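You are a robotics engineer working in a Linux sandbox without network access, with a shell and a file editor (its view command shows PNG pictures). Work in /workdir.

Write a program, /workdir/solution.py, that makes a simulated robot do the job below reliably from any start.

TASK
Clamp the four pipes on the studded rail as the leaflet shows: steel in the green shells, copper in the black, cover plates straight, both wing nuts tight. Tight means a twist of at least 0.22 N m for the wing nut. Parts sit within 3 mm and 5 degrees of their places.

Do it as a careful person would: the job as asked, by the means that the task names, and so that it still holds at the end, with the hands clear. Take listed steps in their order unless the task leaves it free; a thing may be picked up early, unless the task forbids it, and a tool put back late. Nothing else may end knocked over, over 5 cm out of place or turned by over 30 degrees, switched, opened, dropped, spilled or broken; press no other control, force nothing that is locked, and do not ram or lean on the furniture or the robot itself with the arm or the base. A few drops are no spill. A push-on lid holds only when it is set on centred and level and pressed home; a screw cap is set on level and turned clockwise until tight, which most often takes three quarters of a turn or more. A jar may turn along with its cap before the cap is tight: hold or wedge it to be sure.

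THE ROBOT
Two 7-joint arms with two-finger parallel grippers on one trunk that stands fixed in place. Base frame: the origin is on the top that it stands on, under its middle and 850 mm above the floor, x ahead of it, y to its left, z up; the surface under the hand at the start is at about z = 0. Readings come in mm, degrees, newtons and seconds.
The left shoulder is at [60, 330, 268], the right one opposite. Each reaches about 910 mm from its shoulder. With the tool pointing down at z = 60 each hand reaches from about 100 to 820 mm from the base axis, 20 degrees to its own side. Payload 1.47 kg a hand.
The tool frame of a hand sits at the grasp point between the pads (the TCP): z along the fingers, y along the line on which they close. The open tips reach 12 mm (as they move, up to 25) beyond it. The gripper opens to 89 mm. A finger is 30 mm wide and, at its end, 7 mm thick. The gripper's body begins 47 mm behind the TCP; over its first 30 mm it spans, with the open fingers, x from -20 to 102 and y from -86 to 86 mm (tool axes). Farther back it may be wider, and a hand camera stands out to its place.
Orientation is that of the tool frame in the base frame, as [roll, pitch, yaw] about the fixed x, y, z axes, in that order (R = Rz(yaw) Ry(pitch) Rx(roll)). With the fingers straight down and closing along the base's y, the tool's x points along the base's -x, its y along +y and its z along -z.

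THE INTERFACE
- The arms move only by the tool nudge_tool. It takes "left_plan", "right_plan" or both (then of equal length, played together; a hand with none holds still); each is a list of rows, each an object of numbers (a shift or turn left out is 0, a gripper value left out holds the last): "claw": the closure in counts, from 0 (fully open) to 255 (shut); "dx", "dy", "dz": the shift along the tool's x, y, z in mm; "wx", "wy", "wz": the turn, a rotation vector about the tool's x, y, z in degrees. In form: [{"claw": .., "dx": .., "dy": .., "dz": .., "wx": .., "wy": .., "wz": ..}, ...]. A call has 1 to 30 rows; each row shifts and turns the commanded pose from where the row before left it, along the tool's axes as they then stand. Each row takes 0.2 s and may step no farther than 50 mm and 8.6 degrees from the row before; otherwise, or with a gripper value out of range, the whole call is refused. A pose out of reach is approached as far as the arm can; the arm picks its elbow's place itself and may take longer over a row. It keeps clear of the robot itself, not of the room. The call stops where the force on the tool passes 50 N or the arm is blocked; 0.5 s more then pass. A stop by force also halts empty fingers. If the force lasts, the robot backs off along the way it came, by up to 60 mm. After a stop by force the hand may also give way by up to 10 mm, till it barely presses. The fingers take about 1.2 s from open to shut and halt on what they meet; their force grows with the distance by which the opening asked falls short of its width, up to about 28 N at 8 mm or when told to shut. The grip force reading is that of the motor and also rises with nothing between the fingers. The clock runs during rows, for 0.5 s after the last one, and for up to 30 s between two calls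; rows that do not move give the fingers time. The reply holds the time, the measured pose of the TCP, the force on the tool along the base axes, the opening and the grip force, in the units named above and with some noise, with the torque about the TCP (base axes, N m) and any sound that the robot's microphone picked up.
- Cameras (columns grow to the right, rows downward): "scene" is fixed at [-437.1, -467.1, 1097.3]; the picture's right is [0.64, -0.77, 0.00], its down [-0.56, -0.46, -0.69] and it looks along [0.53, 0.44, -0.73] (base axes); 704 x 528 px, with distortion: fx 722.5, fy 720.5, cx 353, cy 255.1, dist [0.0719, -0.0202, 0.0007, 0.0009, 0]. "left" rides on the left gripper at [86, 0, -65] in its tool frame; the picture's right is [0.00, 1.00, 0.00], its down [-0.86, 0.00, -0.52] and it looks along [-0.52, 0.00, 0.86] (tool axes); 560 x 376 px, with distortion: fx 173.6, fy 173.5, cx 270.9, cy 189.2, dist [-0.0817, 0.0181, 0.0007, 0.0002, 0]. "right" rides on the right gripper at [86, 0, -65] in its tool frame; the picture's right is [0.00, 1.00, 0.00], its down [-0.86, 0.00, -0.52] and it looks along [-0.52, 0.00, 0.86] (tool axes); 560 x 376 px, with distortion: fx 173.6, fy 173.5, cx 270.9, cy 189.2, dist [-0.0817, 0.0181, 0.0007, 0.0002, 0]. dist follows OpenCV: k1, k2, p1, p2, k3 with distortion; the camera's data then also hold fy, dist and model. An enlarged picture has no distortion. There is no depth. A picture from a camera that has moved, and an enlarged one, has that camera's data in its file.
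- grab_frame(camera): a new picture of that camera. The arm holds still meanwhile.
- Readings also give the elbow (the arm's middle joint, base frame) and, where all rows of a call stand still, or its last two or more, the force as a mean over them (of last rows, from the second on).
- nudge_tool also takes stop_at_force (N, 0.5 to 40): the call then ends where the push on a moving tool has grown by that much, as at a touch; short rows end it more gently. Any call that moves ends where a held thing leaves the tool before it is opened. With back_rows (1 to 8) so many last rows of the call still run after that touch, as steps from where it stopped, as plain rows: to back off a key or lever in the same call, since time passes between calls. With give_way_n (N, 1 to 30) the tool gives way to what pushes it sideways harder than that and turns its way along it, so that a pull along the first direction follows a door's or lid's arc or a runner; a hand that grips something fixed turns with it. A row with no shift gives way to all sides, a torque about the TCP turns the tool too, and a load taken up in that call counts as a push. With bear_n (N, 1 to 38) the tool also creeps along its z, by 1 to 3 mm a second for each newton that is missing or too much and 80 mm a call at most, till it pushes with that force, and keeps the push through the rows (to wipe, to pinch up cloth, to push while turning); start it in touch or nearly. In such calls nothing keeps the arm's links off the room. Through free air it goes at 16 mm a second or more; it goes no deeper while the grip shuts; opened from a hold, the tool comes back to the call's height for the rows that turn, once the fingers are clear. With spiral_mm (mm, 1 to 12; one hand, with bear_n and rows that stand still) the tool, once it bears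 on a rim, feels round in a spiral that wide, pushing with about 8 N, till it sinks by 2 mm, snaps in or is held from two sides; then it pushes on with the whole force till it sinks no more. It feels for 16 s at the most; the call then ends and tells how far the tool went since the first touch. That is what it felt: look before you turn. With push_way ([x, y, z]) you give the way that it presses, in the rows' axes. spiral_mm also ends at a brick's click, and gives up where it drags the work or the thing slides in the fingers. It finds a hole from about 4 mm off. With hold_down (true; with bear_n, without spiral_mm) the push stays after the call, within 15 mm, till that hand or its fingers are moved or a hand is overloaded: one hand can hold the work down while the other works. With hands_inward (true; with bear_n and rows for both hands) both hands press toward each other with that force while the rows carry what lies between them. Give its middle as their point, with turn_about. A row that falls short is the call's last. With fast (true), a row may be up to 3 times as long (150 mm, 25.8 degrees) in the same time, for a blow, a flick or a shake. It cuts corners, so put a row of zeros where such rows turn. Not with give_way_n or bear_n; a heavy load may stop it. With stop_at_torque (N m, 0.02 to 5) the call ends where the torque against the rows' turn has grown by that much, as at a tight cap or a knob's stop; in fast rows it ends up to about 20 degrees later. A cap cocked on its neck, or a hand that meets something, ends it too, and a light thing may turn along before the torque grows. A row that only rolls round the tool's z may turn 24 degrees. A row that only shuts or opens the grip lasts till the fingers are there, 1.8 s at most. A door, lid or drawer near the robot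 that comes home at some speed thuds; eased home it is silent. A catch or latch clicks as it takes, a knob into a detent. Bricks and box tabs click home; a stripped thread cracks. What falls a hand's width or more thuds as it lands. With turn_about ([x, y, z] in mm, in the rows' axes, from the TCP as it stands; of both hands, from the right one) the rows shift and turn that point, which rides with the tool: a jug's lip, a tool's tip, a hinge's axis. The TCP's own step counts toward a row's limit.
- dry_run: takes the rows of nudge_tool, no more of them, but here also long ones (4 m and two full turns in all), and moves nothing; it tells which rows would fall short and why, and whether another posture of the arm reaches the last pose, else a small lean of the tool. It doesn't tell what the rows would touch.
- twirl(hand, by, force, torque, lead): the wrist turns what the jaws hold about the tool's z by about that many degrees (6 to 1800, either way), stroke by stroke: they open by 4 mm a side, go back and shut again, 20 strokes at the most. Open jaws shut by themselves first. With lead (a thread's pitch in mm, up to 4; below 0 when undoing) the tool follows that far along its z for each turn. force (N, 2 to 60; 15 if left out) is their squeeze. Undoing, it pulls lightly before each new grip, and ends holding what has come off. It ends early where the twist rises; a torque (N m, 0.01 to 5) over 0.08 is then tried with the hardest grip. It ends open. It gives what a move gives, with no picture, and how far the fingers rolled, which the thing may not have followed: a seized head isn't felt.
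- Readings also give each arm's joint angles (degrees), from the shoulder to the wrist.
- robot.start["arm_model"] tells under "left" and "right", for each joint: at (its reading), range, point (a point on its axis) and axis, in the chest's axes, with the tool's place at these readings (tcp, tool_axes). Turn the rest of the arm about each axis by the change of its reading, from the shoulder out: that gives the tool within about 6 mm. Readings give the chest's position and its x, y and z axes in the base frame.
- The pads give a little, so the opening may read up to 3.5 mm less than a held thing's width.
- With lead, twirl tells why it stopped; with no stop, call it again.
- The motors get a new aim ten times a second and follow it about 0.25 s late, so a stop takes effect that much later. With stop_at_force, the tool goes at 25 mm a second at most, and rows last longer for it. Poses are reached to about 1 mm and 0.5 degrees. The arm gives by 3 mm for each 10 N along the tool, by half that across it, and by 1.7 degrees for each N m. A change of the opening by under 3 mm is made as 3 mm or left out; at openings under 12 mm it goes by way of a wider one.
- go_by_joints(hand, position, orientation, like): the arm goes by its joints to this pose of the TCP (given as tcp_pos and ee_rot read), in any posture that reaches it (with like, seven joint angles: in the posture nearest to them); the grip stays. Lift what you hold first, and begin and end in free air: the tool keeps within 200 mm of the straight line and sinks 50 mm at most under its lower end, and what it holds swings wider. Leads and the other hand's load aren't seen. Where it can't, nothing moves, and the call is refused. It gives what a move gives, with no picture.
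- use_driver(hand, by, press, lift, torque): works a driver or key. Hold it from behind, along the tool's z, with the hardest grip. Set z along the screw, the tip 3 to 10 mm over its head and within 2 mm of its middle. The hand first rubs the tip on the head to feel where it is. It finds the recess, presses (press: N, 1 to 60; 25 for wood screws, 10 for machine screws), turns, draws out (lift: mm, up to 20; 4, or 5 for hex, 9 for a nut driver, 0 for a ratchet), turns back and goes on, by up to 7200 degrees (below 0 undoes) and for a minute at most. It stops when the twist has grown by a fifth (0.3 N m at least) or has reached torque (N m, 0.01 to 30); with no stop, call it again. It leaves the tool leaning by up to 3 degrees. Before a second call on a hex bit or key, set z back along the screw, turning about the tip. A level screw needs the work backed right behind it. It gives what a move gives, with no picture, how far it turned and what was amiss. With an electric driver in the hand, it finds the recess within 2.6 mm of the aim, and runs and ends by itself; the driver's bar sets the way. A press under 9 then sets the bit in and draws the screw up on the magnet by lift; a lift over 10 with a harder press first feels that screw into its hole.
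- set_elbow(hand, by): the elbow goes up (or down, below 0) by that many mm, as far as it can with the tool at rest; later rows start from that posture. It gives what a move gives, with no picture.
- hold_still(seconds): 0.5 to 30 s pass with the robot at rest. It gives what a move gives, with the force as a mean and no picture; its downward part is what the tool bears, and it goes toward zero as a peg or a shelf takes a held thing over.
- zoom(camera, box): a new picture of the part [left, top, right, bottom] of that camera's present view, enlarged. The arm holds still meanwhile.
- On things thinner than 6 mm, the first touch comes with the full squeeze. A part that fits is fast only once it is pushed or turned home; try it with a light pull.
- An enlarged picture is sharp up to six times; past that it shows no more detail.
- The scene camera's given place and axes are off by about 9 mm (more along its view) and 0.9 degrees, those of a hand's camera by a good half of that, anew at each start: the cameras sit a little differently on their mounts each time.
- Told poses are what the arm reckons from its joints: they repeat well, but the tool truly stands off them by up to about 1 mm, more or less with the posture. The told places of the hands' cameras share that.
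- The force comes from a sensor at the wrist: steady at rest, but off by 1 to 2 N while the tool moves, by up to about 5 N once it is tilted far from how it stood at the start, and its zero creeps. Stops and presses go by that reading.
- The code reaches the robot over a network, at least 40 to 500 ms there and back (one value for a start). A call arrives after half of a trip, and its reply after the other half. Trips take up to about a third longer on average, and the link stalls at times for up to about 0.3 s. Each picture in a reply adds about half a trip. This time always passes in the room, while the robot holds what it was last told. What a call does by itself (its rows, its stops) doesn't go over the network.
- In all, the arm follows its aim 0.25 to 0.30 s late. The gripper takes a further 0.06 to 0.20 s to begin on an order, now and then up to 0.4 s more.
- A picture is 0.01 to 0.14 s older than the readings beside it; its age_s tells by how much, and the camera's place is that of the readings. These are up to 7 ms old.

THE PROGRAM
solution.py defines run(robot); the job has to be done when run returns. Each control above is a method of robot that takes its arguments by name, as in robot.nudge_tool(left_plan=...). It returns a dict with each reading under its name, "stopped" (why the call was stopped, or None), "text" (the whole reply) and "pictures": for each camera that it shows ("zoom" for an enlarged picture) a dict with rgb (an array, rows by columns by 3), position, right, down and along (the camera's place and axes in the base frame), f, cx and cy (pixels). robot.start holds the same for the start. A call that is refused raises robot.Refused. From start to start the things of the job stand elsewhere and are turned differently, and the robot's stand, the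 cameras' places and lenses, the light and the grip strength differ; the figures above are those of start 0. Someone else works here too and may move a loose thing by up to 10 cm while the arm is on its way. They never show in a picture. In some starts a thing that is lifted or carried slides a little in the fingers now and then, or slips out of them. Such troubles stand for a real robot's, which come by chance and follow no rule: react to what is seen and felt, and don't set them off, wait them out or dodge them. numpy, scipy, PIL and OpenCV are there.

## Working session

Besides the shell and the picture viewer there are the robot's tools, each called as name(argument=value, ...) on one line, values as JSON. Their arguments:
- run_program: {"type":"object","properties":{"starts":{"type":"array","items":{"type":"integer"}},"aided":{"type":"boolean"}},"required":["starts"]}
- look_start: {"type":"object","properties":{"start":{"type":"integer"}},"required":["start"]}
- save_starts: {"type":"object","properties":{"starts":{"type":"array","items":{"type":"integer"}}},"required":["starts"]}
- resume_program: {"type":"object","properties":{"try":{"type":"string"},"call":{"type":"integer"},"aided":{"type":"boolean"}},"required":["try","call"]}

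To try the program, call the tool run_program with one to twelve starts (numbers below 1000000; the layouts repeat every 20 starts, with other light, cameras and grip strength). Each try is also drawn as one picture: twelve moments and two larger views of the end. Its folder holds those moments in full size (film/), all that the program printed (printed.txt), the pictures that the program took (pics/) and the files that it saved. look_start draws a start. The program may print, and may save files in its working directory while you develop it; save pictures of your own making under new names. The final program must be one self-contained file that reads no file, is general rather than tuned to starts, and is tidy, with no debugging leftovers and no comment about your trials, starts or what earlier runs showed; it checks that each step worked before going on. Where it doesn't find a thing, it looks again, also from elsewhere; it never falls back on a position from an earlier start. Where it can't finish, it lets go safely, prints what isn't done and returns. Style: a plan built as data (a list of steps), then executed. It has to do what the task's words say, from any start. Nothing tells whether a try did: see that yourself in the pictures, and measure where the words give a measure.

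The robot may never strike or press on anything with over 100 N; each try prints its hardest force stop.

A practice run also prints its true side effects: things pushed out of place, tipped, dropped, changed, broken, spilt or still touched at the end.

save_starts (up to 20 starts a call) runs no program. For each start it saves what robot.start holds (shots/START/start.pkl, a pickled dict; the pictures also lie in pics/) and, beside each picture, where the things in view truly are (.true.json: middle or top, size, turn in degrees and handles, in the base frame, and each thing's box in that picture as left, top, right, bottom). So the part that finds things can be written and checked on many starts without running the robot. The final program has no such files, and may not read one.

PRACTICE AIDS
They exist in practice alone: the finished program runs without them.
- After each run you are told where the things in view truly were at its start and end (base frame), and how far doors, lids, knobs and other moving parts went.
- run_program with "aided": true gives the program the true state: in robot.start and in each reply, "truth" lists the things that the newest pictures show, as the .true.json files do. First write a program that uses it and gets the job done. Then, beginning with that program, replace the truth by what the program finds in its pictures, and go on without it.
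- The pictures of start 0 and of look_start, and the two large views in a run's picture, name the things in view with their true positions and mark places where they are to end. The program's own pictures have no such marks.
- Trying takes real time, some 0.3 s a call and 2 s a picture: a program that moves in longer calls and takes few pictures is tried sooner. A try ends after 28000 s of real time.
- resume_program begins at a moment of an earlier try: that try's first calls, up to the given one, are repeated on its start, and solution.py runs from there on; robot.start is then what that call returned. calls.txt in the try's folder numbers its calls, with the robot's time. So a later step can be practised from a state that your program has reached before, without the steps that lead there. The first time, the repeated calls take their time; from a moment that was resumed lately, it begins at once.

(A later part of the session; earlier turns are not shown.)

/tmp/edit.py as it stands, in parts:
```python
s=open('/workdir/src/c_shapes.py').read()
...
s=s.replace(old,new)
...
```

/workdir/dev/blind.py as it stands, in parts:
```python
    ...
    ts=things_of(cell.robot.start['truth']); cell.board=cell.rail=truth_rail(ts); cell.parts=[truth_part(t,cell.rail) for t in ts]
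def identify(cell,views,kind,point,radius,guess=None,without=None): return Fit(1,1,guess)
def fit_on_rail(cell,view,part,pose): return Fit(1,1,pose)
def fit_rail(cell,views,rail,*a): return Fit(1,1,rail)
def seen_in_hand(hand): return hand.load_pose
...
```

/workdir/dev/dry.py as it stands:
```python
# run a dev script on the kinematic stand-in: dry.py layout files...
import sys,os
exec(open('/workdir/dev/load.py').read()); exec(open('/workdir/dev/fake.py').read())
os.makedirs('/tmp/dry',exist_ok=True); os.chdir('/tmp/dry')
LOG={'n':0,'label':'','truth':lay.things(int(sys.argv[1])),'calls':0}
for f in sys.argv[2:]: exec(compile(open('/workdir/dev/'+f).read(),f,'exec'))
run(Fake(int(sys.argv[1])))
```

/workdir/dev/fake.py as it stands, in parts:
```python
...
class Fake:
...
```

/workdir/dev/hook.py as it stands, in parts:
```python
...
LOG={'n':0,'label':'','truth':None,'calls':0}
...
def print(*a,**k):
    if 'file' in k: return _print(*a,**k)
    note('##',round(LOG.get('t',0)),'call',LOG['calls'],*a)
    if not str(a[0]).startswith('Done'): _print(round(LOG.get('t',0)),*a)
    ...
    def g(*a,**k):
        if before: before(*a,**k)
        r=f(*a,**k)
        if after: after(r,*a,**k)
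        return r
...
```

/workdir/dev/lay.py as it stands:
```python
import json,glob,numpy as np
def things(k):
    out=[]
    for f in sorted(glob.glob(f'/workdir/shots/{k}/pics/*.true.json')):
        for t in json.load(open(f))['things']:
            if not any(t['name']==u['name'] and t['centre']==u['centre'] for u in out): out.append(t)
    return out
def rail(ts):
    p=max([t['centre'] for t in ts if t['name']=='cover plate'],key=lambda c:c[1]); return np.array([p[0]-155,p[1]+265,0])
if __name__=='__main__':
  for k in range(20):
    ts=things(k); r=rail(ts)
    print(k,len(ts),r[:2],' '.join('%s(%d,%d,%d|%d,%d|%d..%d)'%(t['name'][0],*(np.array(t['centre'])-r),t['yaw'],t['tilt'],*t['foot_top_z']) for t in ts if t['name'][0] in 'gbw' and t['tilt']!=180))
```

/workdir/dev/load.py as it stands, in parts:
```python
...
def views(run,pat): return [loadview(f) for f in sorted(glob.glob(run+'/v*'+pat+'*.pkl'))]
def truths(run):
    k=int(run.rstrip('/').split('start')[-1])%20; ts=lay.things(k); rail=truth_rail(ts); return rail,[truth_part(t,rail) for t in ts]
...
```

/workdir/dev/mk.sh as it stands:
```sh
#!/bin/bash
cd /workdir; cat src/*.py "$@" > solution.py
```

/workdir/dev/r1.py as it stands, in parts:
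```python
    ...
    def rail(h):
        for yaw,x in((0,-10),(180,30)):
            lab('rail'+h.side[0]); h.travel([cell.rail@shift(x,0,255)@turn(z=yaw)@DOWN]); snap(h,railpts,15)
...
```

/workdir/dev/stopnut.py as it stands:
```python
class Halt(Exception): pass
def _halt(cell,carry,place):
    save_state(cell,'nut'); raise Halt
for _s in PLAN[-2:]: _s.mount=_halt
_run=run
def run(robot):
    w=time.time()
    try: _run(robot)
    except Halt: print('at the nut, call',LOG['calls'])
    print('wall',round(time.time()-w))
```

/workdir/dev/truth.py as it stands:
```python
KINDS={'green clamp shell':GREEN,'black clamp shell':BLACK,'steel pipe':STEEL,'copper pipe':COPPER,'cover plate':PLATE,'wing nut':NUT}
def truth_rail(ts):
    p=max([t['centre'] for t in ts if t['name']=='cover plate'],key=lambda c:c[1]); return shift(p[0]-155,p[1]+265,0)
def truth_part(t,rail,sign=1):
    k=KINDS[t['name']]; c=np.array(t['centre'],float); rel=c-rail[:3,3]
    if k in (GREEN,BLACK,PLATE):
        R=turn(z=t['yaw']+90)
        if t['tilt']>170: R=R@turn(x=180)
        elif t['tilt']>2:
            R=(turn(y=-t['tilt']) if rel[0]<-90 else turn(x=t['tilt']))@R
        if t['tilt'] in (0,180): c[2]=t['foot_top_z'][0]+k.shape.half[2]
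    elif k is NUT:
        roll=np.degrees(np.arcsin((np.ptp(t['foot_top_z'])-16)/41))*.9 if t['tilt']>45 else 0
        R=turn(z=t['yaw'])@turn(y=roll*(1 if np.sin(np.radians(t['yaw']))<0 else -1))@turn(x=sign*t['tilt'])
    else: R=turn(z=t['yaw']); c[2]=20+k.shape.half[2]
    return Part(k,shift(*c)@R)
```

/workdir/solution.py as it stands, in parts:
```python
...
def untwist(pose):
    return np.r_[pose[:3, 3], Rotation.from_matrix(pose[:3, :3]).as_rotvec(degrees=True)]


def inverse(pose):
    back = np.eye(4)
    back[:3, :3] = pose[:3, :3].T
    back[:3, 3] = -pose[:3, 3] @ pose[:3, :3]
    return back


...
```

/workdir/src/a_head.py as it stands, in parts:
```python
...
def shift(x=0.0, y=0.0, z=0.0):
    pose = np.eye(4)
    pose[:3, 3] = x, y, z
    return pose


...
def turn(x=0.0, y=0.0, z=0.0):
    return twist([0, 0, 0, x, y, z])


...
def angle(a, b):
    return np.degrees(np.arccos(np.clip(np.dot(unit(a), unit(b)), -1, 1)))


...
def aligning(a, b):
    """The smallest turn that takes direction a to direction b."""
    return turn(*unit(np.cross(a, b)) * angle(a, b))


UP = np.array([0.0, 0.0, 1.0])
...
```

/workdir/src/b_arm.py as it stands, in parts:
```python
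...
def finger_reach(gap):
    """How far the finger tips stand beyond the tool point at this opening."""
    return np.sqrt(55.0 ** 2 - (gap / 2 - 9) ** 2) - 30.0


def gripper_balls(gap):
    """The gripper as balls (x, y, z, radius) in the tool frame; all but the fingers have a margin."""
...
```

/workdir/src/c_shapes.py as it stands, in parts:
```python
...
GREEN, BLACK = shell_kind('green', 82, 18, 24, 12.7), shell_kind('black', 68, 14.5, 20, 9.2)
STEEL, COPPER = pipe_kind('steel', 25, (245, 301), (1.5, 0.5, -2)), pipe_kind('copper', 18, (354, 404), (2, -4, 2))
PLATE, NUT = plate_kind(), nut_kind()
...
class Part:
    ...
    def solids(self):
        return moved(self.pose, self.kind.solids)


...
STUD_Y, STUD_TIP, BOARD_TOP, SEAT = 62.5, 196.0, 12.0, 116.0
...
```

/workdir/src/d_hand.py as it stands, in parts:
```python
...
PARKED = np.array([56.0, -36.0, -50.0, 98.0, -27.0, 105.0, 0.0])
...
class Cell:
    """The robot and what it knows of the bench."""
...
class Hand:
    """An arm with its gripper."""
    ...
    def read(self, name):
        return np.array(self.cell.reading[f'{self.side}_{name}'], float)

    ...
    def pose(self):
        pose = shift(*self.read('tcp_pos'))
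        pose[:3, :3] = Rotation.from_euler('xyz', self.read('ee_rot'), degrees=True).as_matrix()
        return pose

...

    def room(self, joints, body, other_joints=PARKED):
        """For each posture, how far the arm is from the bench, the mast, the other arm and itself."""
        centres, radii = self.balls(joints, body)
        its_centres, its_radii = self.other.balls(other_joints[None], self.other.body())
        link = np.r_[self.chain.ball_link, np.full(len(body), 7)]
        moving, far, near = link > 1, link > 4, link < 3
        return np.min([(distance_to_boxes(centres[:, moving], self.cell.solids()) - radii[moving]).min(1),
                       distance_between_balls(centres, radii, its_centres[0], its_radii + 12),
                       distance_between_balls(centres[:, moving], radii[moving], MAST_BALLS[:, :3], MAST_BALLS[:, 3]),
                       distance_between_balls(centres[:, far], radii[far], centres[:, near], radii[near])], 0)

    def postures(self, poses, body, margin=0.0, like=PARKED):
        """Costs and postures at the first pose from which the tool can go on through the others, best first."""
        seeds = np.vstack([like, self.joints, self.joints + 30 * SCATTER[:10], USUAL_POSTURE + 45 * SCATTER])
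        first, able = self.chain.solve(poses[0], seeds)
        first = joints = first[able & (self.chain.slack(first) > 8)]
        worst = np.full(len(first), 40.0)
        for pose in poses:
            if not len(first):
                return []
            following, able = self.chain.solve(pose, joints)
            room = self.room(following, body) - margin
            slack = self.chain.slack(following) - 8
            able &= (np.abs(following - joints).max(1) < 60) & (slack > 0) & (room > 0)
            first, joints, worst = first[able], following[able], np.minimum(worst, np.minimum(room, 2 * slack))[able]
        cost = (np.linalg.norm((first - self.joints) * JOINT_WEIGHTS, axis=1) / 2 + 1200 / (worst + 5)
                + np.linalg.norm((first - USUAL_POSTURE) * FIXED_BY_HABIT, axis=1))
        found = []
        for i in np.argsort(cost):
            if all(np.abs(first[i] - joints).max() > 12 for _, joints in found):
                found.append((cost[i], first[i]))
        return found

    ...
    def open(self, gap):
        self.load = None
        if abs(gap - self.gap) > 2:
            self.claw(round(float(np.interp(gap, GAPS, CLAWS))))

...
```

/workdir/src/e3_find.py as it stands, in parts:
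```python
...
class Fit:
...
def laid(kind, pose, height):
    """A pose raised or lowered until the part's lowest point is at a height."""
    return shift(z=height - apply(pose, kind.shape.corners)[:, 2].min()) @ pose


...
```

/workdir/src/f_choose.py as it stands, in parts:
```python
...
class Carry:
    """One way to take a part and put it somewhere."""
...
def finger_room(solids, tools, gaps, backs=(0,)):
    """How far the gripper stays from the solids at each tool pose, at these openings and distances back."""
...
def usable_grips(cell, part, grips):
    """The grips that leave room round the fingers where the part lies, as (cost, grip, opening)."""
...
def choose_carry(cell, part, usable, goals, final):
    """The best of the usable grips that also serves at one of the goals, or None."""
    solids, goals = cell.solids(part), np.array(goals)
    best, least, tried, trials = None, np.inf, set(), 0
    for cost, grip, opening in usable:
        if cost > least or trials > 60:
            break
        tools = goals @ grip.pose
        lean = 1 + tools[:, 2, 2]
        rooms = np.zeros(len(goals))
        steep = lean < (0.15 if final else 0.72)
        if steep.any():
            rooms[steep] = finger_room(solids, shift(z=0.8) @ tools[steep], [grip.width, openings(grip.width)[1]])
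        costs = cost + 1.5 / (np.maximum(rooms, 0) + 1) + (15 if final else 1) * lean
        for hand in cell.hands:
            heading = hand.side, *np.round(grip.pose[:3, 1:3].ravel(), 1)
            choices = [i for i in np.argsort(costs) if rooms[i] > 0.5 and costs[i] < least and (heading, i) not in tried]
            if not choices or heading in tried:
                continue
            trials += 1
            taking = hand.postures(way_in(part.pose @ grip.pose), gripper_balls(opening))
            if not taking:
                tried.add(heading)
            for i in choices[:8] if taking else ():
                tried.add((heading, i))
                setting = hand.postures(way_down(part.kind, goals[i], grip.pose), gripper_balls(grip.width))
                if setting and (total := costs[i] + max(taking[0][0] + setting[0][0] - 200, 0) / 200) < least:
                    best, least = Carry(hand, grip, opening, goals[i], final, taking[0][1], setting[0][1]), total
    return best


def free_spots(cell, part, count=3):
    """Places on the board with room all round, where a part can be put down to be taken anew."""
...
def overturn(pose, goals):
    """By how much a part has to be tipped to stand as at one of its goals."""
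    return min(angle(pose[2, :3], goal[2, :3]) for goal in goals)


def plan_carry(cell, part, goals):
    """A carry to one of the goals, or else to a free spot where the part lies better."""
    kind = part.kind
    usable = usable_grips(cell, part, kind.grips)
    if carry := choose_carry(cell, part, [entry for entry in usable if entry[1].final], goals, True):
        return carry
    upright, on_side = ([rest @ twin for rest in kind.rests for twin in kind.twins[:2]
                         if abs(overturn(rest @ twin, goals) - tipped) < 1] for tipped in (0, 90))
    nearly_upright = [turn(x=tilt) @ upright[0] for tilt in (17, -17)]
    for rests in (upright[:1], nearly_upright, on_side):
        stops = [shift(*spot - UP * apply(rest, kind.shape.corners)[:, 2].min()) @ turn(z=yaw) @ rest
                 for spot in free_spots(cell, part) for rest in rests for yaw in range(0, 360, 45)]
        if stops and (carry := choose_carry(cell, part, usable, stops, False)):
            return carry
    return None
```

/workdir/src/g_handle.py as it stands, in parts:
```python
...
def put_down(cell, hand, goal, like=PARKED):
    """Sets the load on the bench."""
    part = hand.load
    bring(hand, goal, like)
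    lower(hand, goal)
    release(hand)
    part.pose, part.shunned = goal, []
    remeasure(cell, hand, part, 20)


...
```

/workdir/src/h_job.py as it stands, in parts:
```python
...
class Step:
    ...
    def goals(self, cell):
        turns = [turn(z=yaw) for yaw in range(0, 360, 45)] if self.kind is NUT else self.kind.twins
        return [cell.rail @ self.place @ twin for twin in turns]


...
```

```bash
cd /workdir; cat > dev/tmp.py <<'E'
exec(open('/workdir/dev/load.py').read()); exec(open('/workdir/dev/fake.py').read()); LOG={}
cell=Cell(Fake(0)); ts=lay.things(0); cell.board=cell.rail=truth_rail(ts); cell.parts=[truth_part(t,cell.rail) for t in ts if t['name']=='wing nut']
part=cell.parts[0]; spots=free_spots(cell,part)
part.pose=shift(*spots[0]+8*UP)@turn(z=0)@turn(x=90)
U=usable_grips(cell,part,NUT.grips); T=[u for u in U if u[1].width>40]
for rest in (np.eye(4),turn(x=17),turn(x=-17),turn(x=30),turn(x=-30)):
    goal=laid(NUT,shift(*spots[1])@rest,12)
    L=[(round(float(c),1),round(angle((part.pose@g.pose)[:3,2],-UP)),round(angle((goal@g.pose)[:3,2],-UP)),round(float(finger_room(cell.solids(part),(shift(z=.8)@goal@g.pose)[None],[g.width,g.width+8])[0]),1),tuple((g.pose[:3,3]+g.pose[:3,2]*finger_reach(g.width))[1:].round().tolist())) for c,g,o in T if (goal@g.pose)[2,2]<-.28 and o>50]
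    print([l for l in L if l[3]>.5])
G=[shift(0,0,0)@cell.rail@shift(0,62.5,197.6)@turn(z=y) for y in range(0,360,45)]
print([overturn(r@t,G) for r in NUT.rests for t in NUT.twins])
c=plan_carry(cell,part,G); print(c.grip.width,c.goal)
E
python3 dev/tmp.py
```

```text
[]
[(2.6, 0, 73, 3.3, (-6.0, 7.0)), (2.6, 0, 73, 3.8, (-4.0, 7.0)), (2.7, 0, 73, 6.2, (-6.0, 10.0)), (2.8, 0, 73, 5.7, (-4.0, 10.0)), (3.0, 0, 73, 3.0, (-7.0, 7.0)), (3.1, 0, 73, 5.8, (-7.0, 10.0)), (3.2, 45, 28, 2.6, (5.0, -5.0)), (3.5, 45, 28, 1.3, (4.0, -6.0)), (3.6, 45, 28, 1.2, (7.0, -7.0))]
[]
[(2.6, 0, 60, 3.6, (-6.0, 7.0)), (2.6, 0, 60, 4.4, (-4.0, 7.0)), (2.7, 15, 45, 1.1, (-2.0, -1.0)), (2.7, 0, 60, 6.2, (-6.0, 10.0)), (2.8, 0, 60, 7.0, (-4.0, 10.0)), (3.0, 0, 60, 3.0, (-7.0, 7.0)), (3.0, 30, 30, 1.7, (3.0, -7.0)), (3.1, 0, 60, 5.6, (-7.0, 10.0)), (3.2, 45, 15, 8.1, (5.0, -5.0)), (3.4, 45, 15, 4.7, (5.0, -9.0)), (3.4, 45, 15, 5.8, (6.0, -8.0)), (3.5, 45, 15, 6.6, (4.0, -6.0)), (3.6, 45, 15, 7.3, (7.0, -7.0))]
[]
[np.float64(0.00011459665254114654), np.float64(0.00011459665254114654), np.float64(179.99988540334746), np.float64(179.99988540334746), np.float64(119.99999999993383), np.float64(119.99999999993383), np.float64(90.0), np.float64(90.0), np.float64(90.0), np.float64(90.0), np.float64(90.0), np.float64(90.0)]
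40.4 [[  -0.      0.96   -0.29  190.  ]
 [  -1.     -0.      0.   -135.  ]
 [   0.      0.29    0.96   24.33]
 [   0.      0.      0.      1.  ]]
```

```bash
cd /workdir; cat >> dev/hook.py <<'E'
def restore_state(robot,S,fresh=True):
    """A cell in a saved state; the readings are the robot's if fresh."""
    now=robot.start; st=dict(S['start']); st['pictures']={c:{**p,'rgb':np.zeros(p['rgb'],np.uint8)} for c,p in st['pictures'].items()}
    robot.start=st; cell=Cell(robot); cell.reading=now if fresh and 'left_tcp_pos' in now else S['reading']
    kinds={k.name:k for k in(GREEN,BLACK,STEEL,COPPER,PLATE,NUT)}
    cell.board,cell.rail=S['board'],S['rail']; cell.parts=[Part(kinds[n],P,pl) for n,P,pl in S['parts']]
    for h,(h.camera,h.aim,i,h.load_pose,h.load_origin,h.load_seen) in zip(cell.hands,S['hands']): h.load=None if i is None else cell.parts[i]
    LOG['calls']=S['calls']; return cell
E
cat >> dev/fake.py <<'E'
def offline(f,k=0):
    S=pickle.load(open(f,'rb')); robot=Fake(k); cell=restore_state(robot,S,False); robot.r=dict(S['reading']); return cell
E
cat > dev/off.py <<'E'
exec(open('/workdir/dev/load.py').read()); exec(open('/workdir/dev/fake.py').read()); LOG={}
_h=open('/workdir/dev/hook.py').read(); exec(_h[_h.index('def restore_state'):])
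E
cat > dev/tmp.py <<'E'
exec(open('/workdir/dev/off.py').read())
cell=offline('/tmp/dry/s194_choose.pkl'); G=PLAN[-2].goals(cell)
old=Hand.postures
def po(s,poses,*a,**k):
    r=old(s,poses,*a,**k); print(s.side[0],len(poses),poses[2][:3,3].round(),poses[2][:3,2].round(1),len(r),end=' | '); return r
Hand.postures=po
part=[p for p in cell.parts if p.kind is NUT][0]; print(part.pose)
c=plan_carry(cell,part,G); print(c.grip.width,c.goal)
E
python3 dev/tmp.py | cut -c1-2500
```

```text
[[   0.68    0.21    0.71  265.  ]
 [   0.68    0.21   -0.71 -135.  ]
 [  -0.29    0.96    0.     20.  ]
 [   0.      0.      0.      1.  ]]
r 4 [ 261. -139.   43.] [-0. -0. -1.] 9 | r 4 [ 261. -131.   45.] [-0.  0. -1.] 0 | r 4 [ 265. -130.   45.] [-0.  0. -1.] 0 | r 4 [ 269. -131.   45.] [ 0.  0. -1.] 0 | r 4 [ 270. -135.   45.] [ 0.  0. -1.] 0 | r 4 [ 269. -139.   45.] [ 0. -0. -1.] 0 | r 4 [ 265. -140.   45.] [ 0. -0. -1.] 0 | r 4 [ 261. -139.   45.] [-0. -0. -1.] 0 | r 4 [ 260. -135.   45.] [-0. -0. -1.] 0 | l 4 [ 261. -139.   43.] [-0. -0. -1.] 11 | l 4 [ 261. -131.   45.] [-0.  0. -1.] 0 | l 4 [ 265. -130.   45.] [-0.  0. -1.] 0 | l 4 [ 269. -131.   45.] [ 0.  0. -1.] 0 | l 4 [ 270. -135.   45.] [ 0.  0. -1.] 0 | l 4 [ 269. -139.   45.] [ 0. -0. -1.] 0 | l 4 [ 265. -140.   45.] [ 0. -0. -1.] 0 | l 4 [ 261. -139.   45.] [-0. -0. -1.] 0 | l 4 [ 260. -135.   45.] [-0. -0. -1.] 0 | r 4 [ 261. -139.   43.] [-0. -0. -1.] 6 | r 4 [ 261. -131.   45.] [-0.  0. -1.] 0 | r 4 [ 265. -130.   45.] [-0.  0. -1.] 0 | r 4 [ 269. -131.   45.] [ 0.  0. -1.] 0 | r 4 [ 270. -135.   45.] [ 0.  0. -1.] 0 | r 4 [ 269. -139.   45.] [ 0. -0. -1.] 0 | r 4 [ 265. -140.   45.] [ 0. -0. -1.] 0 | r 4 [ 261. -139.   45.] [-0. -0. -1.] 0 | r 4 [ 260. -135.   45.] [-0. -0. -1.] 0 | l 4 [ 261. -139.   43.] [-0. -0. -1.]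 15 | l 4 [ 261. -131.   45.] [-0.  0. -1.] 0 | l 4 [ 265. -130.   45.] [-0.  0. -1.] 0 | l 4 [ 269. -131.   45.] [ 0.  0. -1.] 0 | l 4 [ 270. -135.   45.] [ 0.  0. -1.] 0 | l 4 [ 269. -139.   45.] [ 0. -0. -1.] 0 | l 4 [ 265. -140.   45.] [ 0. -0. -1.] 0 | l 4 [ 261. -139.   45.] [-0. -0. -1.] 0 | l 4 [ 260. -135.   45.] [-0. -0. -1.] 0 | r 4 [ 257. -143.   45.] [ 0.2  0.2 -1. ] 0 | l 4 [ 257. -143.   45.] [ 0.2  0.2 -1. ] 11 | l 4 [ 257. -127.   46.] [ 0.2 -0.2 -1. ] 0 | l 4 [ 265. -123.   46.] [-0.  -0.2 -1. ] 0 | l 4 [ 273. -127.   46.] [-0.2 -0.2 -1. ] 0 | l 4 [ 277. -135.   46.] [-0.2  0.  -1. ] 0 | l 4 [ 273. -143.   46.] [-0.2  0.2 -1. ] 0 | l 4 [ 265. -147.   46.] [ 0.   0.2 -1. ] 0 | l 4 [ 257. -143.   46.] [ 0.2  0.2 -1. ] 0 | l 4 [ 253. -135.   46.] [ 0.2 -0.  -1. ] 0 | r 4 [ 257. -143.   45.] [ 0.2  0.2 -1. ] 3 | r 4 [ 257. -127.   46.] [ 0.2 -0.2 -1. ] 0 | r 4 [ 265. -123.   46.] [-0.  -0.2 -1. ] 0 | r 4 [ 273. -127.   46.] [-0.2 -0.2 -1. ] 0 | r 4 [ 277. -135.   46.] [-0.2  0.  -1. ] 0 | r 4 [ 273. -143.   46.] [-0.2  0.2 -1. ] 0 | r 4 [ 265. -147.   46.] [ 0.   0.2 -1. ] 0 | r 4 [ 257. -143.   46.] [ 0.2  0.2 -1. ] 0 | r 4 [ 253. -135.   46.] [ 0.2 -0.  -1. ] 0 | l 4 [ 257. -143.   45.] [ 0.2  0.2 -1. ] 15 | l 4 [ 257. -127.   46.] [ 0.2 -0.2 -1. ] 0 | l 4 [ 265. -123.   46.] [-0.  -0.2 -1. 
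 [  0.68   0.21  -0.71 -60.  ]
 [ -0.29   0.96   0.    20.  ]
 [  0.     0.     0.     1.  ]]
```

```bash
cd /workdir; python3 - <<'E'
p='src/d_hand.py'; s=open(p).read()
s=s.replace("def room(self, joints, body, other_joints=PARKED):","def room(self, joints, body, other_joints=PARKED, without=None):")
s=s.replace("self.cell.solids()) - radii[moving]","self.cell.solids(without)) - radii[moving]")
s=s.replace("def postures(self, poses, body, margin=0.0, like=PARKED):","def postures(self, poses, body, margin=0.0, like=PARKED, without=None):")
s=s.replace("room = self.room(following, body) - margin","room = self.room(following, body, without=without) - margin")
open(p,'w').write(s)
p='src/f_choose.py'; s=open(p).read()
s=s.replace("grip.pose), gripper_balls(grip.width))","grip.pose), gripper_balls(grip.width), without=part)")
s=s.replace("""                if setting and (total := costs[i] + max(taking[0][0] + setting[0][0] - 200, 0) / 200) < least:
                    best, least = Carry(hand, grip, opening, goals[i], final, taking[0][1], setting[0][1]), total
""","""                if not setting:
                    continue
                total = costs[i] + max(taking[0][0] + setting[0][0] - 200, 0) / 200 + 0.3 * (hand.side == 'left')
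                if total < least:
                    best, least = Carry(hand, grip, opening, goals[i], final, taking[0][1], setting[0][1]), total
""")
a=s.index("    upright, on_side = (")
s=s[:a]+'''    upright, on_side = ([rest @ twin for rest in kind.rests for twin in kind.twins[:2]
                         if abs(rest[2, 0]) < 0.01 and abs(overturn(rest @ twin, goals) - tipped) < 1] for tipped in (0, 90))
    rocking = [[turn(x=side * tilt) @ upright[0] for side in (1, -1)] for tilt in (15, 25)]      # it falls upright from these
    spots = free_spots(cell, part)
    for rests in (upright[:1], *rocking, on_side):
        stops = [laid(kind, shift(*spot) @ turn(z=yaw) @ rest, BOARD_TOP) for spot in spots for rest in rests for yaw in range(0, 360, 45)]
        if stops and (carry := choose_carry(cell, part, usable, stops, False)):
            return carry
    return None
'''
s=s.replace("lean < (0.15 if final else 0.72)","lean < (0.15 if final else 0.6)")
open(p,'w').write(s)
p='src/g_handle.py'; s=open(p).read()
s=s.replace("""    part.pose, part.shunned = goal, []
""","""    part.pose, part.shunned = goal, []
""")
open(p,'w').write(s)
p='dev/blind.py'; s=open(p).read()
s=s.replace("def identify(cell,views,kind,point,radius,guess=None,without=None): return Fit(1,1,guess)","""def identify(cell,views,kind,point,radius,guess=None,without=None):
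    if kind is NUT and 1<angle(guess[:3,2],UP)<35: guess=laid(kind,guess@aligning(UP,guess[2,:3]),12)
    return Fit(1,1,guess)""")
open(p,'w').write(s)
E
rm -f /tmp/dry/*; time python3 dev/dry.py 0 hook.py blind.py; grep -v '^##' /tmp/dry/log.txt | grep take | cut -c1-150
```

```text
176 wing nut tight on the right stud: no wing nut can be taken
176 wing nut tight on the right stud: no wing nut can be taken
176 wing nut tight on the right stud: no wing nut can be taken
176 wing nut tight on the right stud: no wing nut can be taken
176 FAILED wing nut tight on the right stud [ 192. -435.   10.]
 take 0 green shell [-129. -205.    9.] right FINAL w 30.0 o 46 at [22.   0.   3.5] lean 0 -> 0 goal [  0.   62.5 125. ] tip 0
 take 12 green shell [  22. -168.   21.] right FINAL w 30.0 o 46 at [0.  0.  2.1] lean 0 -> 0 goal [  0.  -62.5 125. ] tip 0
 take 24 steel pipe [ 55.  245.   32.5] left FINAL w 25.0 o 41 at [ 0.   0.  -5.8] lean 0 -> 0 goal [ 24.    0.  134.3] tip 0
 take 38 steel pipe [ 55.  301.   32.5] left FINAL w 25.0 o 41 at [ 0.   0.  -5.8] lean 0 -> 0 goal [-24.    0.  134.3] tip 0
 take 52 green shell [ -45. -390.   21.] left FINAL w 30.0 o 46 at [-0.   0.   0.2] lean 0 -> 0 goal [  0.   62.5 143.3] tip 180
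 take 64 green shell [ -45. -320.   21.] right FINAL w 30.0 o 46 at [-0.   0.   0.2] lean 0 -> 0 goal [  0.  -62.5 143.3] tip 180
 take 77 black shell [  56.  -250.    19.2] right FINAL w 30.0 o 46 at [ 0.  0. -2.] lean 0 -> 0 goal [  0.   62.5 159.5] tip 0
 take 91 black shell [-117.  -75.   16.] right FINAL w 30.0 o 46 at [ 0.  0. -2.] lean 15 -> 0 goal [  0.  -62.5 159.5] tip 0
 take 105 copper pipe [ 55. 354.  29.] left FINAL w 18.0 o 34 at [ 0.   0.  -5.8] lean 0 -> 0 goal [ 20.    0.  167.2] tip 0
 take 119 copper pipe [ 55. 404.  29.] left FINAL w 18.0 o 34 at [ 0.   0.  -5.8] lean 0 -> 0 goal [-20.    0.  167.2] tip 0
 take 132 black shell [  56.  -390.    19.2] right FINAL w 68.0 o 84 at [0. 0. 2.] lean 0 -> 0 goal [  0.   62.5 174.8] tip 180
 take 144 black shell [  56.  -320.    19.2] right FINAL w 68.0 o 84 at [0. 0. 2.] lean 0 -> 0 goal [  0.  -62.5 174.8] tip 180
 take 156 cover plate [ 155.  -330.    23.5] right FINAL w 30.0 o 46 at [ 0.   0.  -2.4] lean 0 -> 0 goal [  0.   62.5 184.6] tip 0
 take 168 cover plate [ 155.  -265.    23.5] right FINAL w 66.0 o 82 at [ 0.   0.  -2.4] lean 0 -> 0 goal [  0.  -62.5 184.6] tip 0
 take 182 wing nut [ 268. -322.   20.] right stage w 20.9 o 37 at [-6.  -4.2  0. ] lean 0 -> 0 goal [  30. -310.   20.] tip 90
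 take 197 wing nut [  30. -310.   20.] right stage w 40.4 o 56 at [ 0.   6.4 -2.8] lean 60 -> 30 goal [  30.  -385.    22.4] tip 0
 take 210 wing nut [  30.  -385.    22.4] right FINAL w 3.8 o 20 at [0.  0.  0.8] lean 0 -> 0 goal [  0.   62.5 197.6] tip 0
real	0m35.314s
user	0m34.618s
sys	0m0.518s
```

```bash
cd /workdir; cat > dev/tmp.py <<'E'
exec(open('/workdir/dev/off.py').read())
for s in (40,43,44,50):
    run=f'runs/016_start{s}'; rail,T=truths(run); V=views(run,'findrail'); cell=V[0].cell
    f=fit_rail(cell,V,cell.rail,[3,3,2,.01,.01,1.5],[4,3,2,1.5,1,1,.7]); print(untwist(inverse(rail)@f.pose),f.quality,[untwist(inverse(rail)@fit_rail(cell,[v],cell.rail,[2,2,.01,.01,.01,1],[4,3,2,1.2,.8,.6]).pose)[[0,1,5]] for v in V])
cell.parts=[Part(GREEN,rail@PLAN[0].place,True),Part(STEEL,rail@PLAN[2].place)]
print(fit_rail(cell,V,cell.rail,[3,3,2,.01,.01,1.5],[4,3]).quality,[fit_on_rail(cell,V[0],p,p.pose).quality for p in cell.parts])
E
python3 dev/tmp.py; dev/mk.sh dev/hook.py dev/stopnut.py; python3 -m pyflakes solution.py 2>/dev/null | head
```

```text
[ 0.52 -1.08 -1.84  0.    0.   -0.04] 0.49517508756796497 [array([ 2.16, -0.55, -0.23]), array([-0.35, -0.95,  0.22])]
[-1.5  -0.31 -1.18  0.01 -0.    0.13] 0.45911603216945907 [array([-0.33, -0.14, -0.37]), array([-2.35, -0.73,  0.4 ])]
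[ 0.68 -0.62  0.66  0.    0.    0.53] 0.4851594542706676 [array([ 0.42, -1.32,  0.22]), array([ 0.92, -0.35,  0.5 ])]
[-0.18 -0.51 -0.42  0.   -0.   -0.31] 0.4773056778412092 [array([ 0.56, -0.38, -0.69]), array([-0.27, -1.01,  0.08])]
0.2190027106033555 [np.float64(-0.4303344296982563), np.float64(0.014986738562583923)]
```

run_program(starts=[48,45,52,54], aided=true)

```text
start 48: the program ran to its end; ended at 521 s after 317 calls; force stops 0; side effects: none; picture: runs/018_start48/film.png
truly, at the start (base frame, mm): green clamp shell middle [113.0, -157.0, 9.0], turned -179.0 degrees; green clamp shell middle [190.0, 0.0, 21.0], turned -90.0 degrees; green clamp shell middle [190.0, -70.0, 21.0], turned -90.0 degrees; green clamp shell middle [190.0, -140.0, 21.0], turned -90.0 degrees; steel pipe middle [290.0, 495.0, 32.0], turned 0.0 degrees; steel pipe middle [290.0, 551.0, 32.0], turned 0.0 degrees; black clamp shell middle [260.0, 75.0, 19.0], turned 77.0 degrees; black clamp shell middle [146.0, 86.0, 19.0], turned -102.0 degrees; black clamp shell middle [291.0, -70.0, 19.0], turned -90.0 degrees; black clamp shell middle [291.0, -140.0, 19.0], turned -90.0 degrees; copper pipe middle [290.0, 604.0, 29.0], turned 0.0 degrees; copper pipe middle [290.0, 654.0, 29.0], turned 0.0 degrees; cover plate middle [390.0, -15.0, 24.0], turned -90.0 degrees; cover plate middle [390.0, -80.0, 24.0], turned -90.0 degrees; wing nut middle [475.0, -146.0, 20.0], turned -61.0 degrees; wing nut middle [285.0, -6.0, 20.0], turned -115.0 degrees
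truly, at the end (base frame, mm): green clamp shell middle [232.0, 312.0, 125.0], turned 90.0 degrees; green clamp shell middle [235.0, 188.0, 125.0], turned -90.0 degrees; green clamp shell middle [190.0, -70.0, 21.0], turned -90.0 degrees; green clamp shell middle [190.0, -140.0, 21.0], turned -90.0 degrees; steel pipe middle [292.0, 495.0, 32.0], turned 0.0 degrees; steel pipe middle [290.0, 551.0, 32.0], turned 0.0 degrees; black clamp shell middle [260.0, 75.0, 19.0], turned 77.0 degrees; black clamp shell middle [146.0, 86.0, 19.0], turned -102.0 degrees; black clamp shell middle [291.0, -70.0, 19.0], turned -90.0 degrees; black clamp shell middle [291.0, -140.0, 19.0], turned -90.0 degrees; copper pipe middle [290.0, 604.0, 29.0], turned 0.0 degrees; copper pipe middle [290.0, 654.0, 29.0], turned 0.0 degrees; cover plate middle [390.0, -15.0, 24.0], turned -90.0 degrees; cover plate middle [390.0, -80.0, 24.0], turned -90.0 degrees; wing nut middle [475.0, -146.0, 20.0], turned -61.0 degrees; wing nut middle [285.0, -6.0, 20.0], turned -115.0 degrees
107 green shell, grooves up, on the left stud: the left arm did not get there: it fell short
220 far steel pipe: the steel pipe did not come to its seat
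254 far steel pipe: the steel pipe did not come to its seat
283 far steel pipe: the steel pipe did not come to its seat
314 far steel pipe: the steel pipe did not come to its seat
348 far steel pipe: the steel pipe did not come to its seat
380 far steel pipe: the steel pipe did not come to its seat
411 far steel pipe: the steel pipe did not come to its seat
442 far steel pipe: the steel pipe did not come to its seat
471 far steel pipe: the steel pipe did not come to its seat
503 far steel pipe: the steel pipe did not come to its seat
516 Stopped: every attempt failed. Not done: far steel pipe; near steel pipe; green shell, grooves down, on the left stud; green shell, grooves down, on the right stud; black shell, grooves up, on the left stud; black shell, grooves up, on the right stud; far copper pipe; near copper pipe; black shell, grooves down, on the left stud; black shell, grooves down, on the right stud; cover plate on the left stud; cover plate on the right stud; wing nut tight on the left stud; wing nut tight on the right stud.
521 wall 685

start 45: the program ran to its end; ended at 735 s after 417 calls; force stops 0; side effects: none; picture: runs/018_start45/film.png
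truly, at the start (base frame, mm): green clamp shell middle [175.0, 171.0, 20.0], turned -112.0 degrees; green clamp shell middle [240.0, -150.0, 21.0], turned -90.0 degrees; green clamp shell middle [240.0, -220.0, 21.0], turned -90.0 degrees; green clamp shell middle [240.0, -290.0, 21.0], turned -90.0 degrees; steel pipe middle [340.0, 345.0, 32.0], turned 0.0 degrees; steel pipe middle [340.0, 401.0, 32.0], turned 0.0 degrees; black clamp shell middle [200.0, 17.0, 19.0], turned -13.0 degrees; black clamp shell middle [312.0, -63.0, 19.0], turned -159.0 degrees; black clamp shell middle [341.0, -220.0, 19.0], turned -90.0 degrees; black clamp shell middle [341.0, -290.0, 19.0], turned -90.0 degrees; copper pipe middle [340.0, 454.0, 29.0], turned 0.0 degrees; copper pipe middle [340.0, 504.0, 29.0], turned 0.0 degrees; cover plate middle [440.0, -165.0, 24.0], turned -90.0 degrees; cover plate middle [440.0, -230.0, 24.0], turned -90.0 degrees; wing nut middle [471.0, -289.0, 20.0], turned -175.0 degrees; wing nut middle [530.0, -139.0, 20.0], turned -33.0 degrees
truly, at the end (base frame, mm): green clamp shell middle [287.0, 33.0, 125.0], turned 89.0 degrees; green clamp shell middle [288.0, 158.0, 125.0], turned 89.0 degrees; green clamp shell middle [287.0, 34.0, 143.0], turned -91.0 degrees; green clamp shell middle [288.0, 158.0, 143.0], turned 89.0 degrees; steel pipe middle [312.0, 96.0, 134.0], turned 89.0 degrees; steel pipe middle [264.0, 95.0, 134.0], turned -91.0 degrees; black clamp shell middle [286.0, 34.0, 159.0], turned 89.0 degrees; black clamp shell middle [289.0, 158.0, 159.0], turned -91.0 degrees; black clamp shell middle [286.0, 34.0, 174.0], turned -91.0 degrees; black clamp shell middle [289.0, 157.0, 174.0], turned -91.0 degrees; copper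 pipe middle [308.0, 97.0, 166.0], turned -91.0 degrees; copper pipe middle [268.0, 97.0, 166.0], turned -91.0 degrees; cover plate middle [314.0, -284.0, 15.0], turned -135.0 degrees; cover plate middle [289.0, 157.0, 183.0], turned 90.0 degrees; wing nut middle [469.0, -290.0, 20.0], turned -175.0 degrees; wing nut middle [528.0, -137.0, 20.0], turned -33.0 degrees
284 black shell, grooves up, on the left stud: the fingers did not get hold of the black shell
290 black shell, grooves up, on the left stud: the fingers did not get hold of the black shell
297 black shell, grooves up, on the left stud: the fingers did not get hold of the black shell
304 black shell, grooves up, on the left stud: the fingers did not get hold of the black shell
311 black shell, grooves up, on the left stud: the fingers did not get hold of the black shell
321 black shell, grooves up, on the left stud: the fingers did not get hold of the black shell
330 black shell, grooves up, on the left stud: the fingers did not get hold of the black shell
375 black shell, grooves up, on the right stud: the right arm did not get there: it fell short
383 black shell, grooves up, on the right stud: the fingers did not get hold of the black shell
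390 black shell, grooves up, on the right stud: the fingers did not get hold of the black shell
397 black shell, grooves up, on the right stud: the fingers did not get hold of the black shell
595 cover plate on the left stud: the right arm did not get there: it fell short
610 cover plate on the left stud: the right arm did not get there: it fell short
618 cover plate on the left stud: the right arm did not get there: it fell short
627 cover plate on the left stud: the right arm did not get there: it fell short
636 cover plate on the left stud: the right arm did not get there: it fell short
644 cover plate on the left stud: the right arm did not get there: it fell short
652 cover plate on the left stud: the right arm did not get there: it fell short
731 Stopped: every attempt failed. Not done: cover plate on the left stud; cover plate on the right stud; wing nut tight on the left stud; wing nut tight on the right stud.
735 wall 1160

start 52: the program ran to its end; ended at 426 s after 257 calls; force stops 0; side effects: none; picture: runs/018_start52/film.png
truly, at the start (base frame, mm): green clamp shell middle [240.0, -130.0, 21.0], turned -90.0 degrees; green clamp shell middle [157.0, -230.0, 9.0], turned 177.0 degrees; green clamp shell middle [240.0, -270.0, 21.0], turned -90.0 degrees; green clamp shell middle [240.0, -340.0, 21.0], turned -90.0 degrees; steel pipe middle [340.0, 295.0, 32.0], turned 0.0 degrees; steel pipe middle [340.0, 351.0, 32.0], turned 0.0 degrees; black clamp shell middle [236.0, -196.0, 19.0], turned -87.0 degrees; black clamp shell middle [505.0, -387.0, 16.0], turned -176.0 degrees; black clamp shell middle [341.0, -270.0, 19.0], turned -90.0 degrees; black clamp shell middle [341.0, -340.0, 19.0], turned -90.0 degrees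; copper pipe middle [340.0, 404.0, 29.0], turned 0.0 degrees; copper pipe middle [340.0, 454.0, 29.0], turned 0.0 degrees; cover plate middle [440.0, -215.0, 24.0], turned -90.0 degrees; cover plate middle [440.0, -280.0, 24.0], turned -90.0 degrees; wing nut middle [547.0, -236.0, 20.0], turned -99.0 degrees; wing nut middle [554.0, -318.0, 20.0], turned 116.0 degrees
truly, at the end (base frame, mm): green clamp shell middle [283.0, 110.0, 125.0], turned -90.0 degrees; green clamp shell middle [107.0, -226.0, 9.0], turned -3.0 degrees; green clamp shell middle [240.0, -270.0, 21.0], turned -90.0 degrees; green clamp shell middle [240.0, -340.0, 21.0], turned -90.0 degrees; steel pipe middle [340.0, 295.0, 32.0], turned 0.0 degrees; steel pipe middle [340.0, 351.0, 32.0], turned 0.0 degrees; black clamp shell middle [236.0, -196.0, 19.0], turned -87.0 degrees; black clamp shell middle [505.0, -387.0, 16.0], turned -176.0 degrees; black clamp shell middle [341.0, -270.0, 19.0], turned -90.0 degrees; black clamp shell middle [341.0, -340.0, 19.0], turned -90.0 degrees; copper pipe middle [340.0, 404.0, 29.0], turned 0.0 degrees; copper pipe middle [340.0, 454.0, 29.0], turned 0.0 degrees; cover plate middle [440.0, -215.0, 24.0], turned -90.0 degrees; cover plate middle [440.0, -280.0, 24.0], turned -90.0 degrees; wing nut middle [547.0, -236.0, 20.0], turned -99.0 degrees; wing nut middle [554.0, -318.0, 20.0], turned 116.0 degrees
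77 green shell, grooves up, on the left stud: the green shell did not come to its seat
125 green shell, grooves up, on the left stud: the green shell did not come to its seat
167 green shell, grooves up, on the left stud: the green shell did not come to its seat
194 green shell, grooves up, on the left stud: the green shell slipped out of the fingers
229 green shell, grooves up, on the left stud: the green shell did not come to its seat
267 green shell, grooves up, on the left stud: the green shell did not come to its seat
292 green shell, grooves up, on the left stud: the green shell slipped out of the fingers
323 green shell, grooves up, on the left stud: the green shell did not come to its seat
363 green shell, grooves up, on the left stud: the green shell did not come to its seat
422 green shell, grooves up, on the left stud: the right arm did not get there: it fell short
422 Stopped: every attempt failed. Not done: green shell, grooves up, on the left stud; green shell, grooves up, on the right stud; far steel pipe; near steel pipe; green shell, grooves down, on the left stud; green shell, grooves down, on the right stud; black shell, grooves up, on the left stud; black shell, grooves up, on the right stud; far copper pipe; near copper pipe; black shell, grooves down, on the left stud; black shell, grooves down, on the right stud; cover plate on the left stud; cover plate on the right stud; wing nut tight on the left stud; wing nut tight on the right stud.
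426 wall 683

start 54: the program ran to its end; ended at 127 s after 142 calls; force stops 0; side effects: none; picture: runs/018_start54/film.png
truly, at the start (base frame, mm): green clamp shell middle [202.0, 36.0, 21.0], turned -31.0 degrees; green clamp shell middle [114.0, 86.0, 9.0], turned 180.0 degrees; green clamp shell middle [190.0, -70.0, 21.0], turned -90.0 degrees; green clamp shell middle [190.0, -140.0, 21.0], turned -90.0 degrees; steel pipe middle [290.0, 495.0, 32.0], turned 0.0 degrees; steel pipe middle [290.0, 551.0, 32.0], turned 0.0 degrees; black clamp shell middle [291.0, 70.0, 19.0], turned -90.0 degrees; black clamp shell middle [122.0, 220.0, 17.0], turned 148.0 degrees; black clamp shell middle [291.0, -70.0, 19.0], turned -90.0 degrees; black clamp shell middle [291.0, -140.0, 19.0], turned -90.0 degrees; copper pipe middle [290.0, 604.0, 29.0], turned 0.0 degrees; copper pipe middle [290.0, 654.0, 29.0], turned 0.0 degrees; cover plate middle [390.0, -15.0, 24.0], turned -90.0 degrees; cover plate middle [390.0, -80.0, 24.0], turned -90.0 degrees; wing nut middle [482.0, -63.0, 20.0], turned -14.0 degrees; wing nut middle [283.0, -4.0, 20.0], turned 144.0 degrees
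truly, at the end (base frame, mm): green clamp shell middle [235.0, 312.0, 125.0], turned -90.0 degrees; green clamp shell middle [114.0, 86.0, 9.0], turned 180.0 degrees; green clamp shell middle [190.0, -70.0, 21.0], turned -90.0 degrees; green clamp shell middle [190.0, -140.0, 21.0], turned -90.0 degrees; steel pipe middle [290.0, 495.0, 32.0], turned 0.0 degrees; steel pipe middle [290.0, 551.0, 32.0], turned 0.0 degrees; black clamp shell middle [291.0, 70.0, 19.0], turned -90.0 degrees; black clamp shell middle [122.0, 220.0, 17.0], turned 148.0 degrees; black clamp shell middle [291.0, -70.0, 19.0], turned -90.0 degrees; black clamp shell middle [291.0, -140.0, 19.0], turned -90.0 degrees; copper pipe middle [290.0, 604.0, 29.0], turned 0.0 degrees; copper pipe middle [290.0, 654.0, 29.0], turned 0.0 degrees; cover plate middle [390.0, -15.0, 24.0], turned -90.0 degrees; cover plate middle [390.0, -80.0, 24.0], turned -90.0 degrees; wing nut middle [482.0, -63.0, 20.0], turned -14.0 degrees; wing nut middle [283.0, -4.0, 20.0], turned 144.0 degrees
96 green shell, grooves up, on the left stud: the right arm did not get there: it fell short
101 green shell, grooves up, on the left stud: the right arm finds no free way
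101 green shell, grooves up, on the left stud: the right arm finds no free way
101 green shell, grooves up, on the left stud: the right arm finds no free way
101 green shell, grooves up, on the left stud: the right arm finds no free way
101 green shell, grooves up, on the left stud: the right arm finds no free way
101 green shell, grooves up, on the left stud: the right arm finds no free way
101 green shell, grooves up, on the left stud: the right arm finds no free way
101 green shell, grooves up, on the left stud: the right arm finds no free way
101 green shell, grooves up, on the left stud: the right arm finds no free way
101 Stopped: every attempt failed. Not done: green shell, grooves up, on the left stud; green shell, grooves up, on the right stud; far steel pipe; near steel pipe; green shell, grooves down, on the left stud; green shell, grooves down, on the right stud; black shell, grooves up, on the left stud; black shell, grooves up, on the right stud; far copper pipe; near copper pipe; black shell, grooves down, on the left stud; black shell, grooves down, on the right stud; cover plate on the left stud; cover plate on the right stud; wing nut tight on the left stud; wing nut tight on the right stud.
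127 wall 213
```

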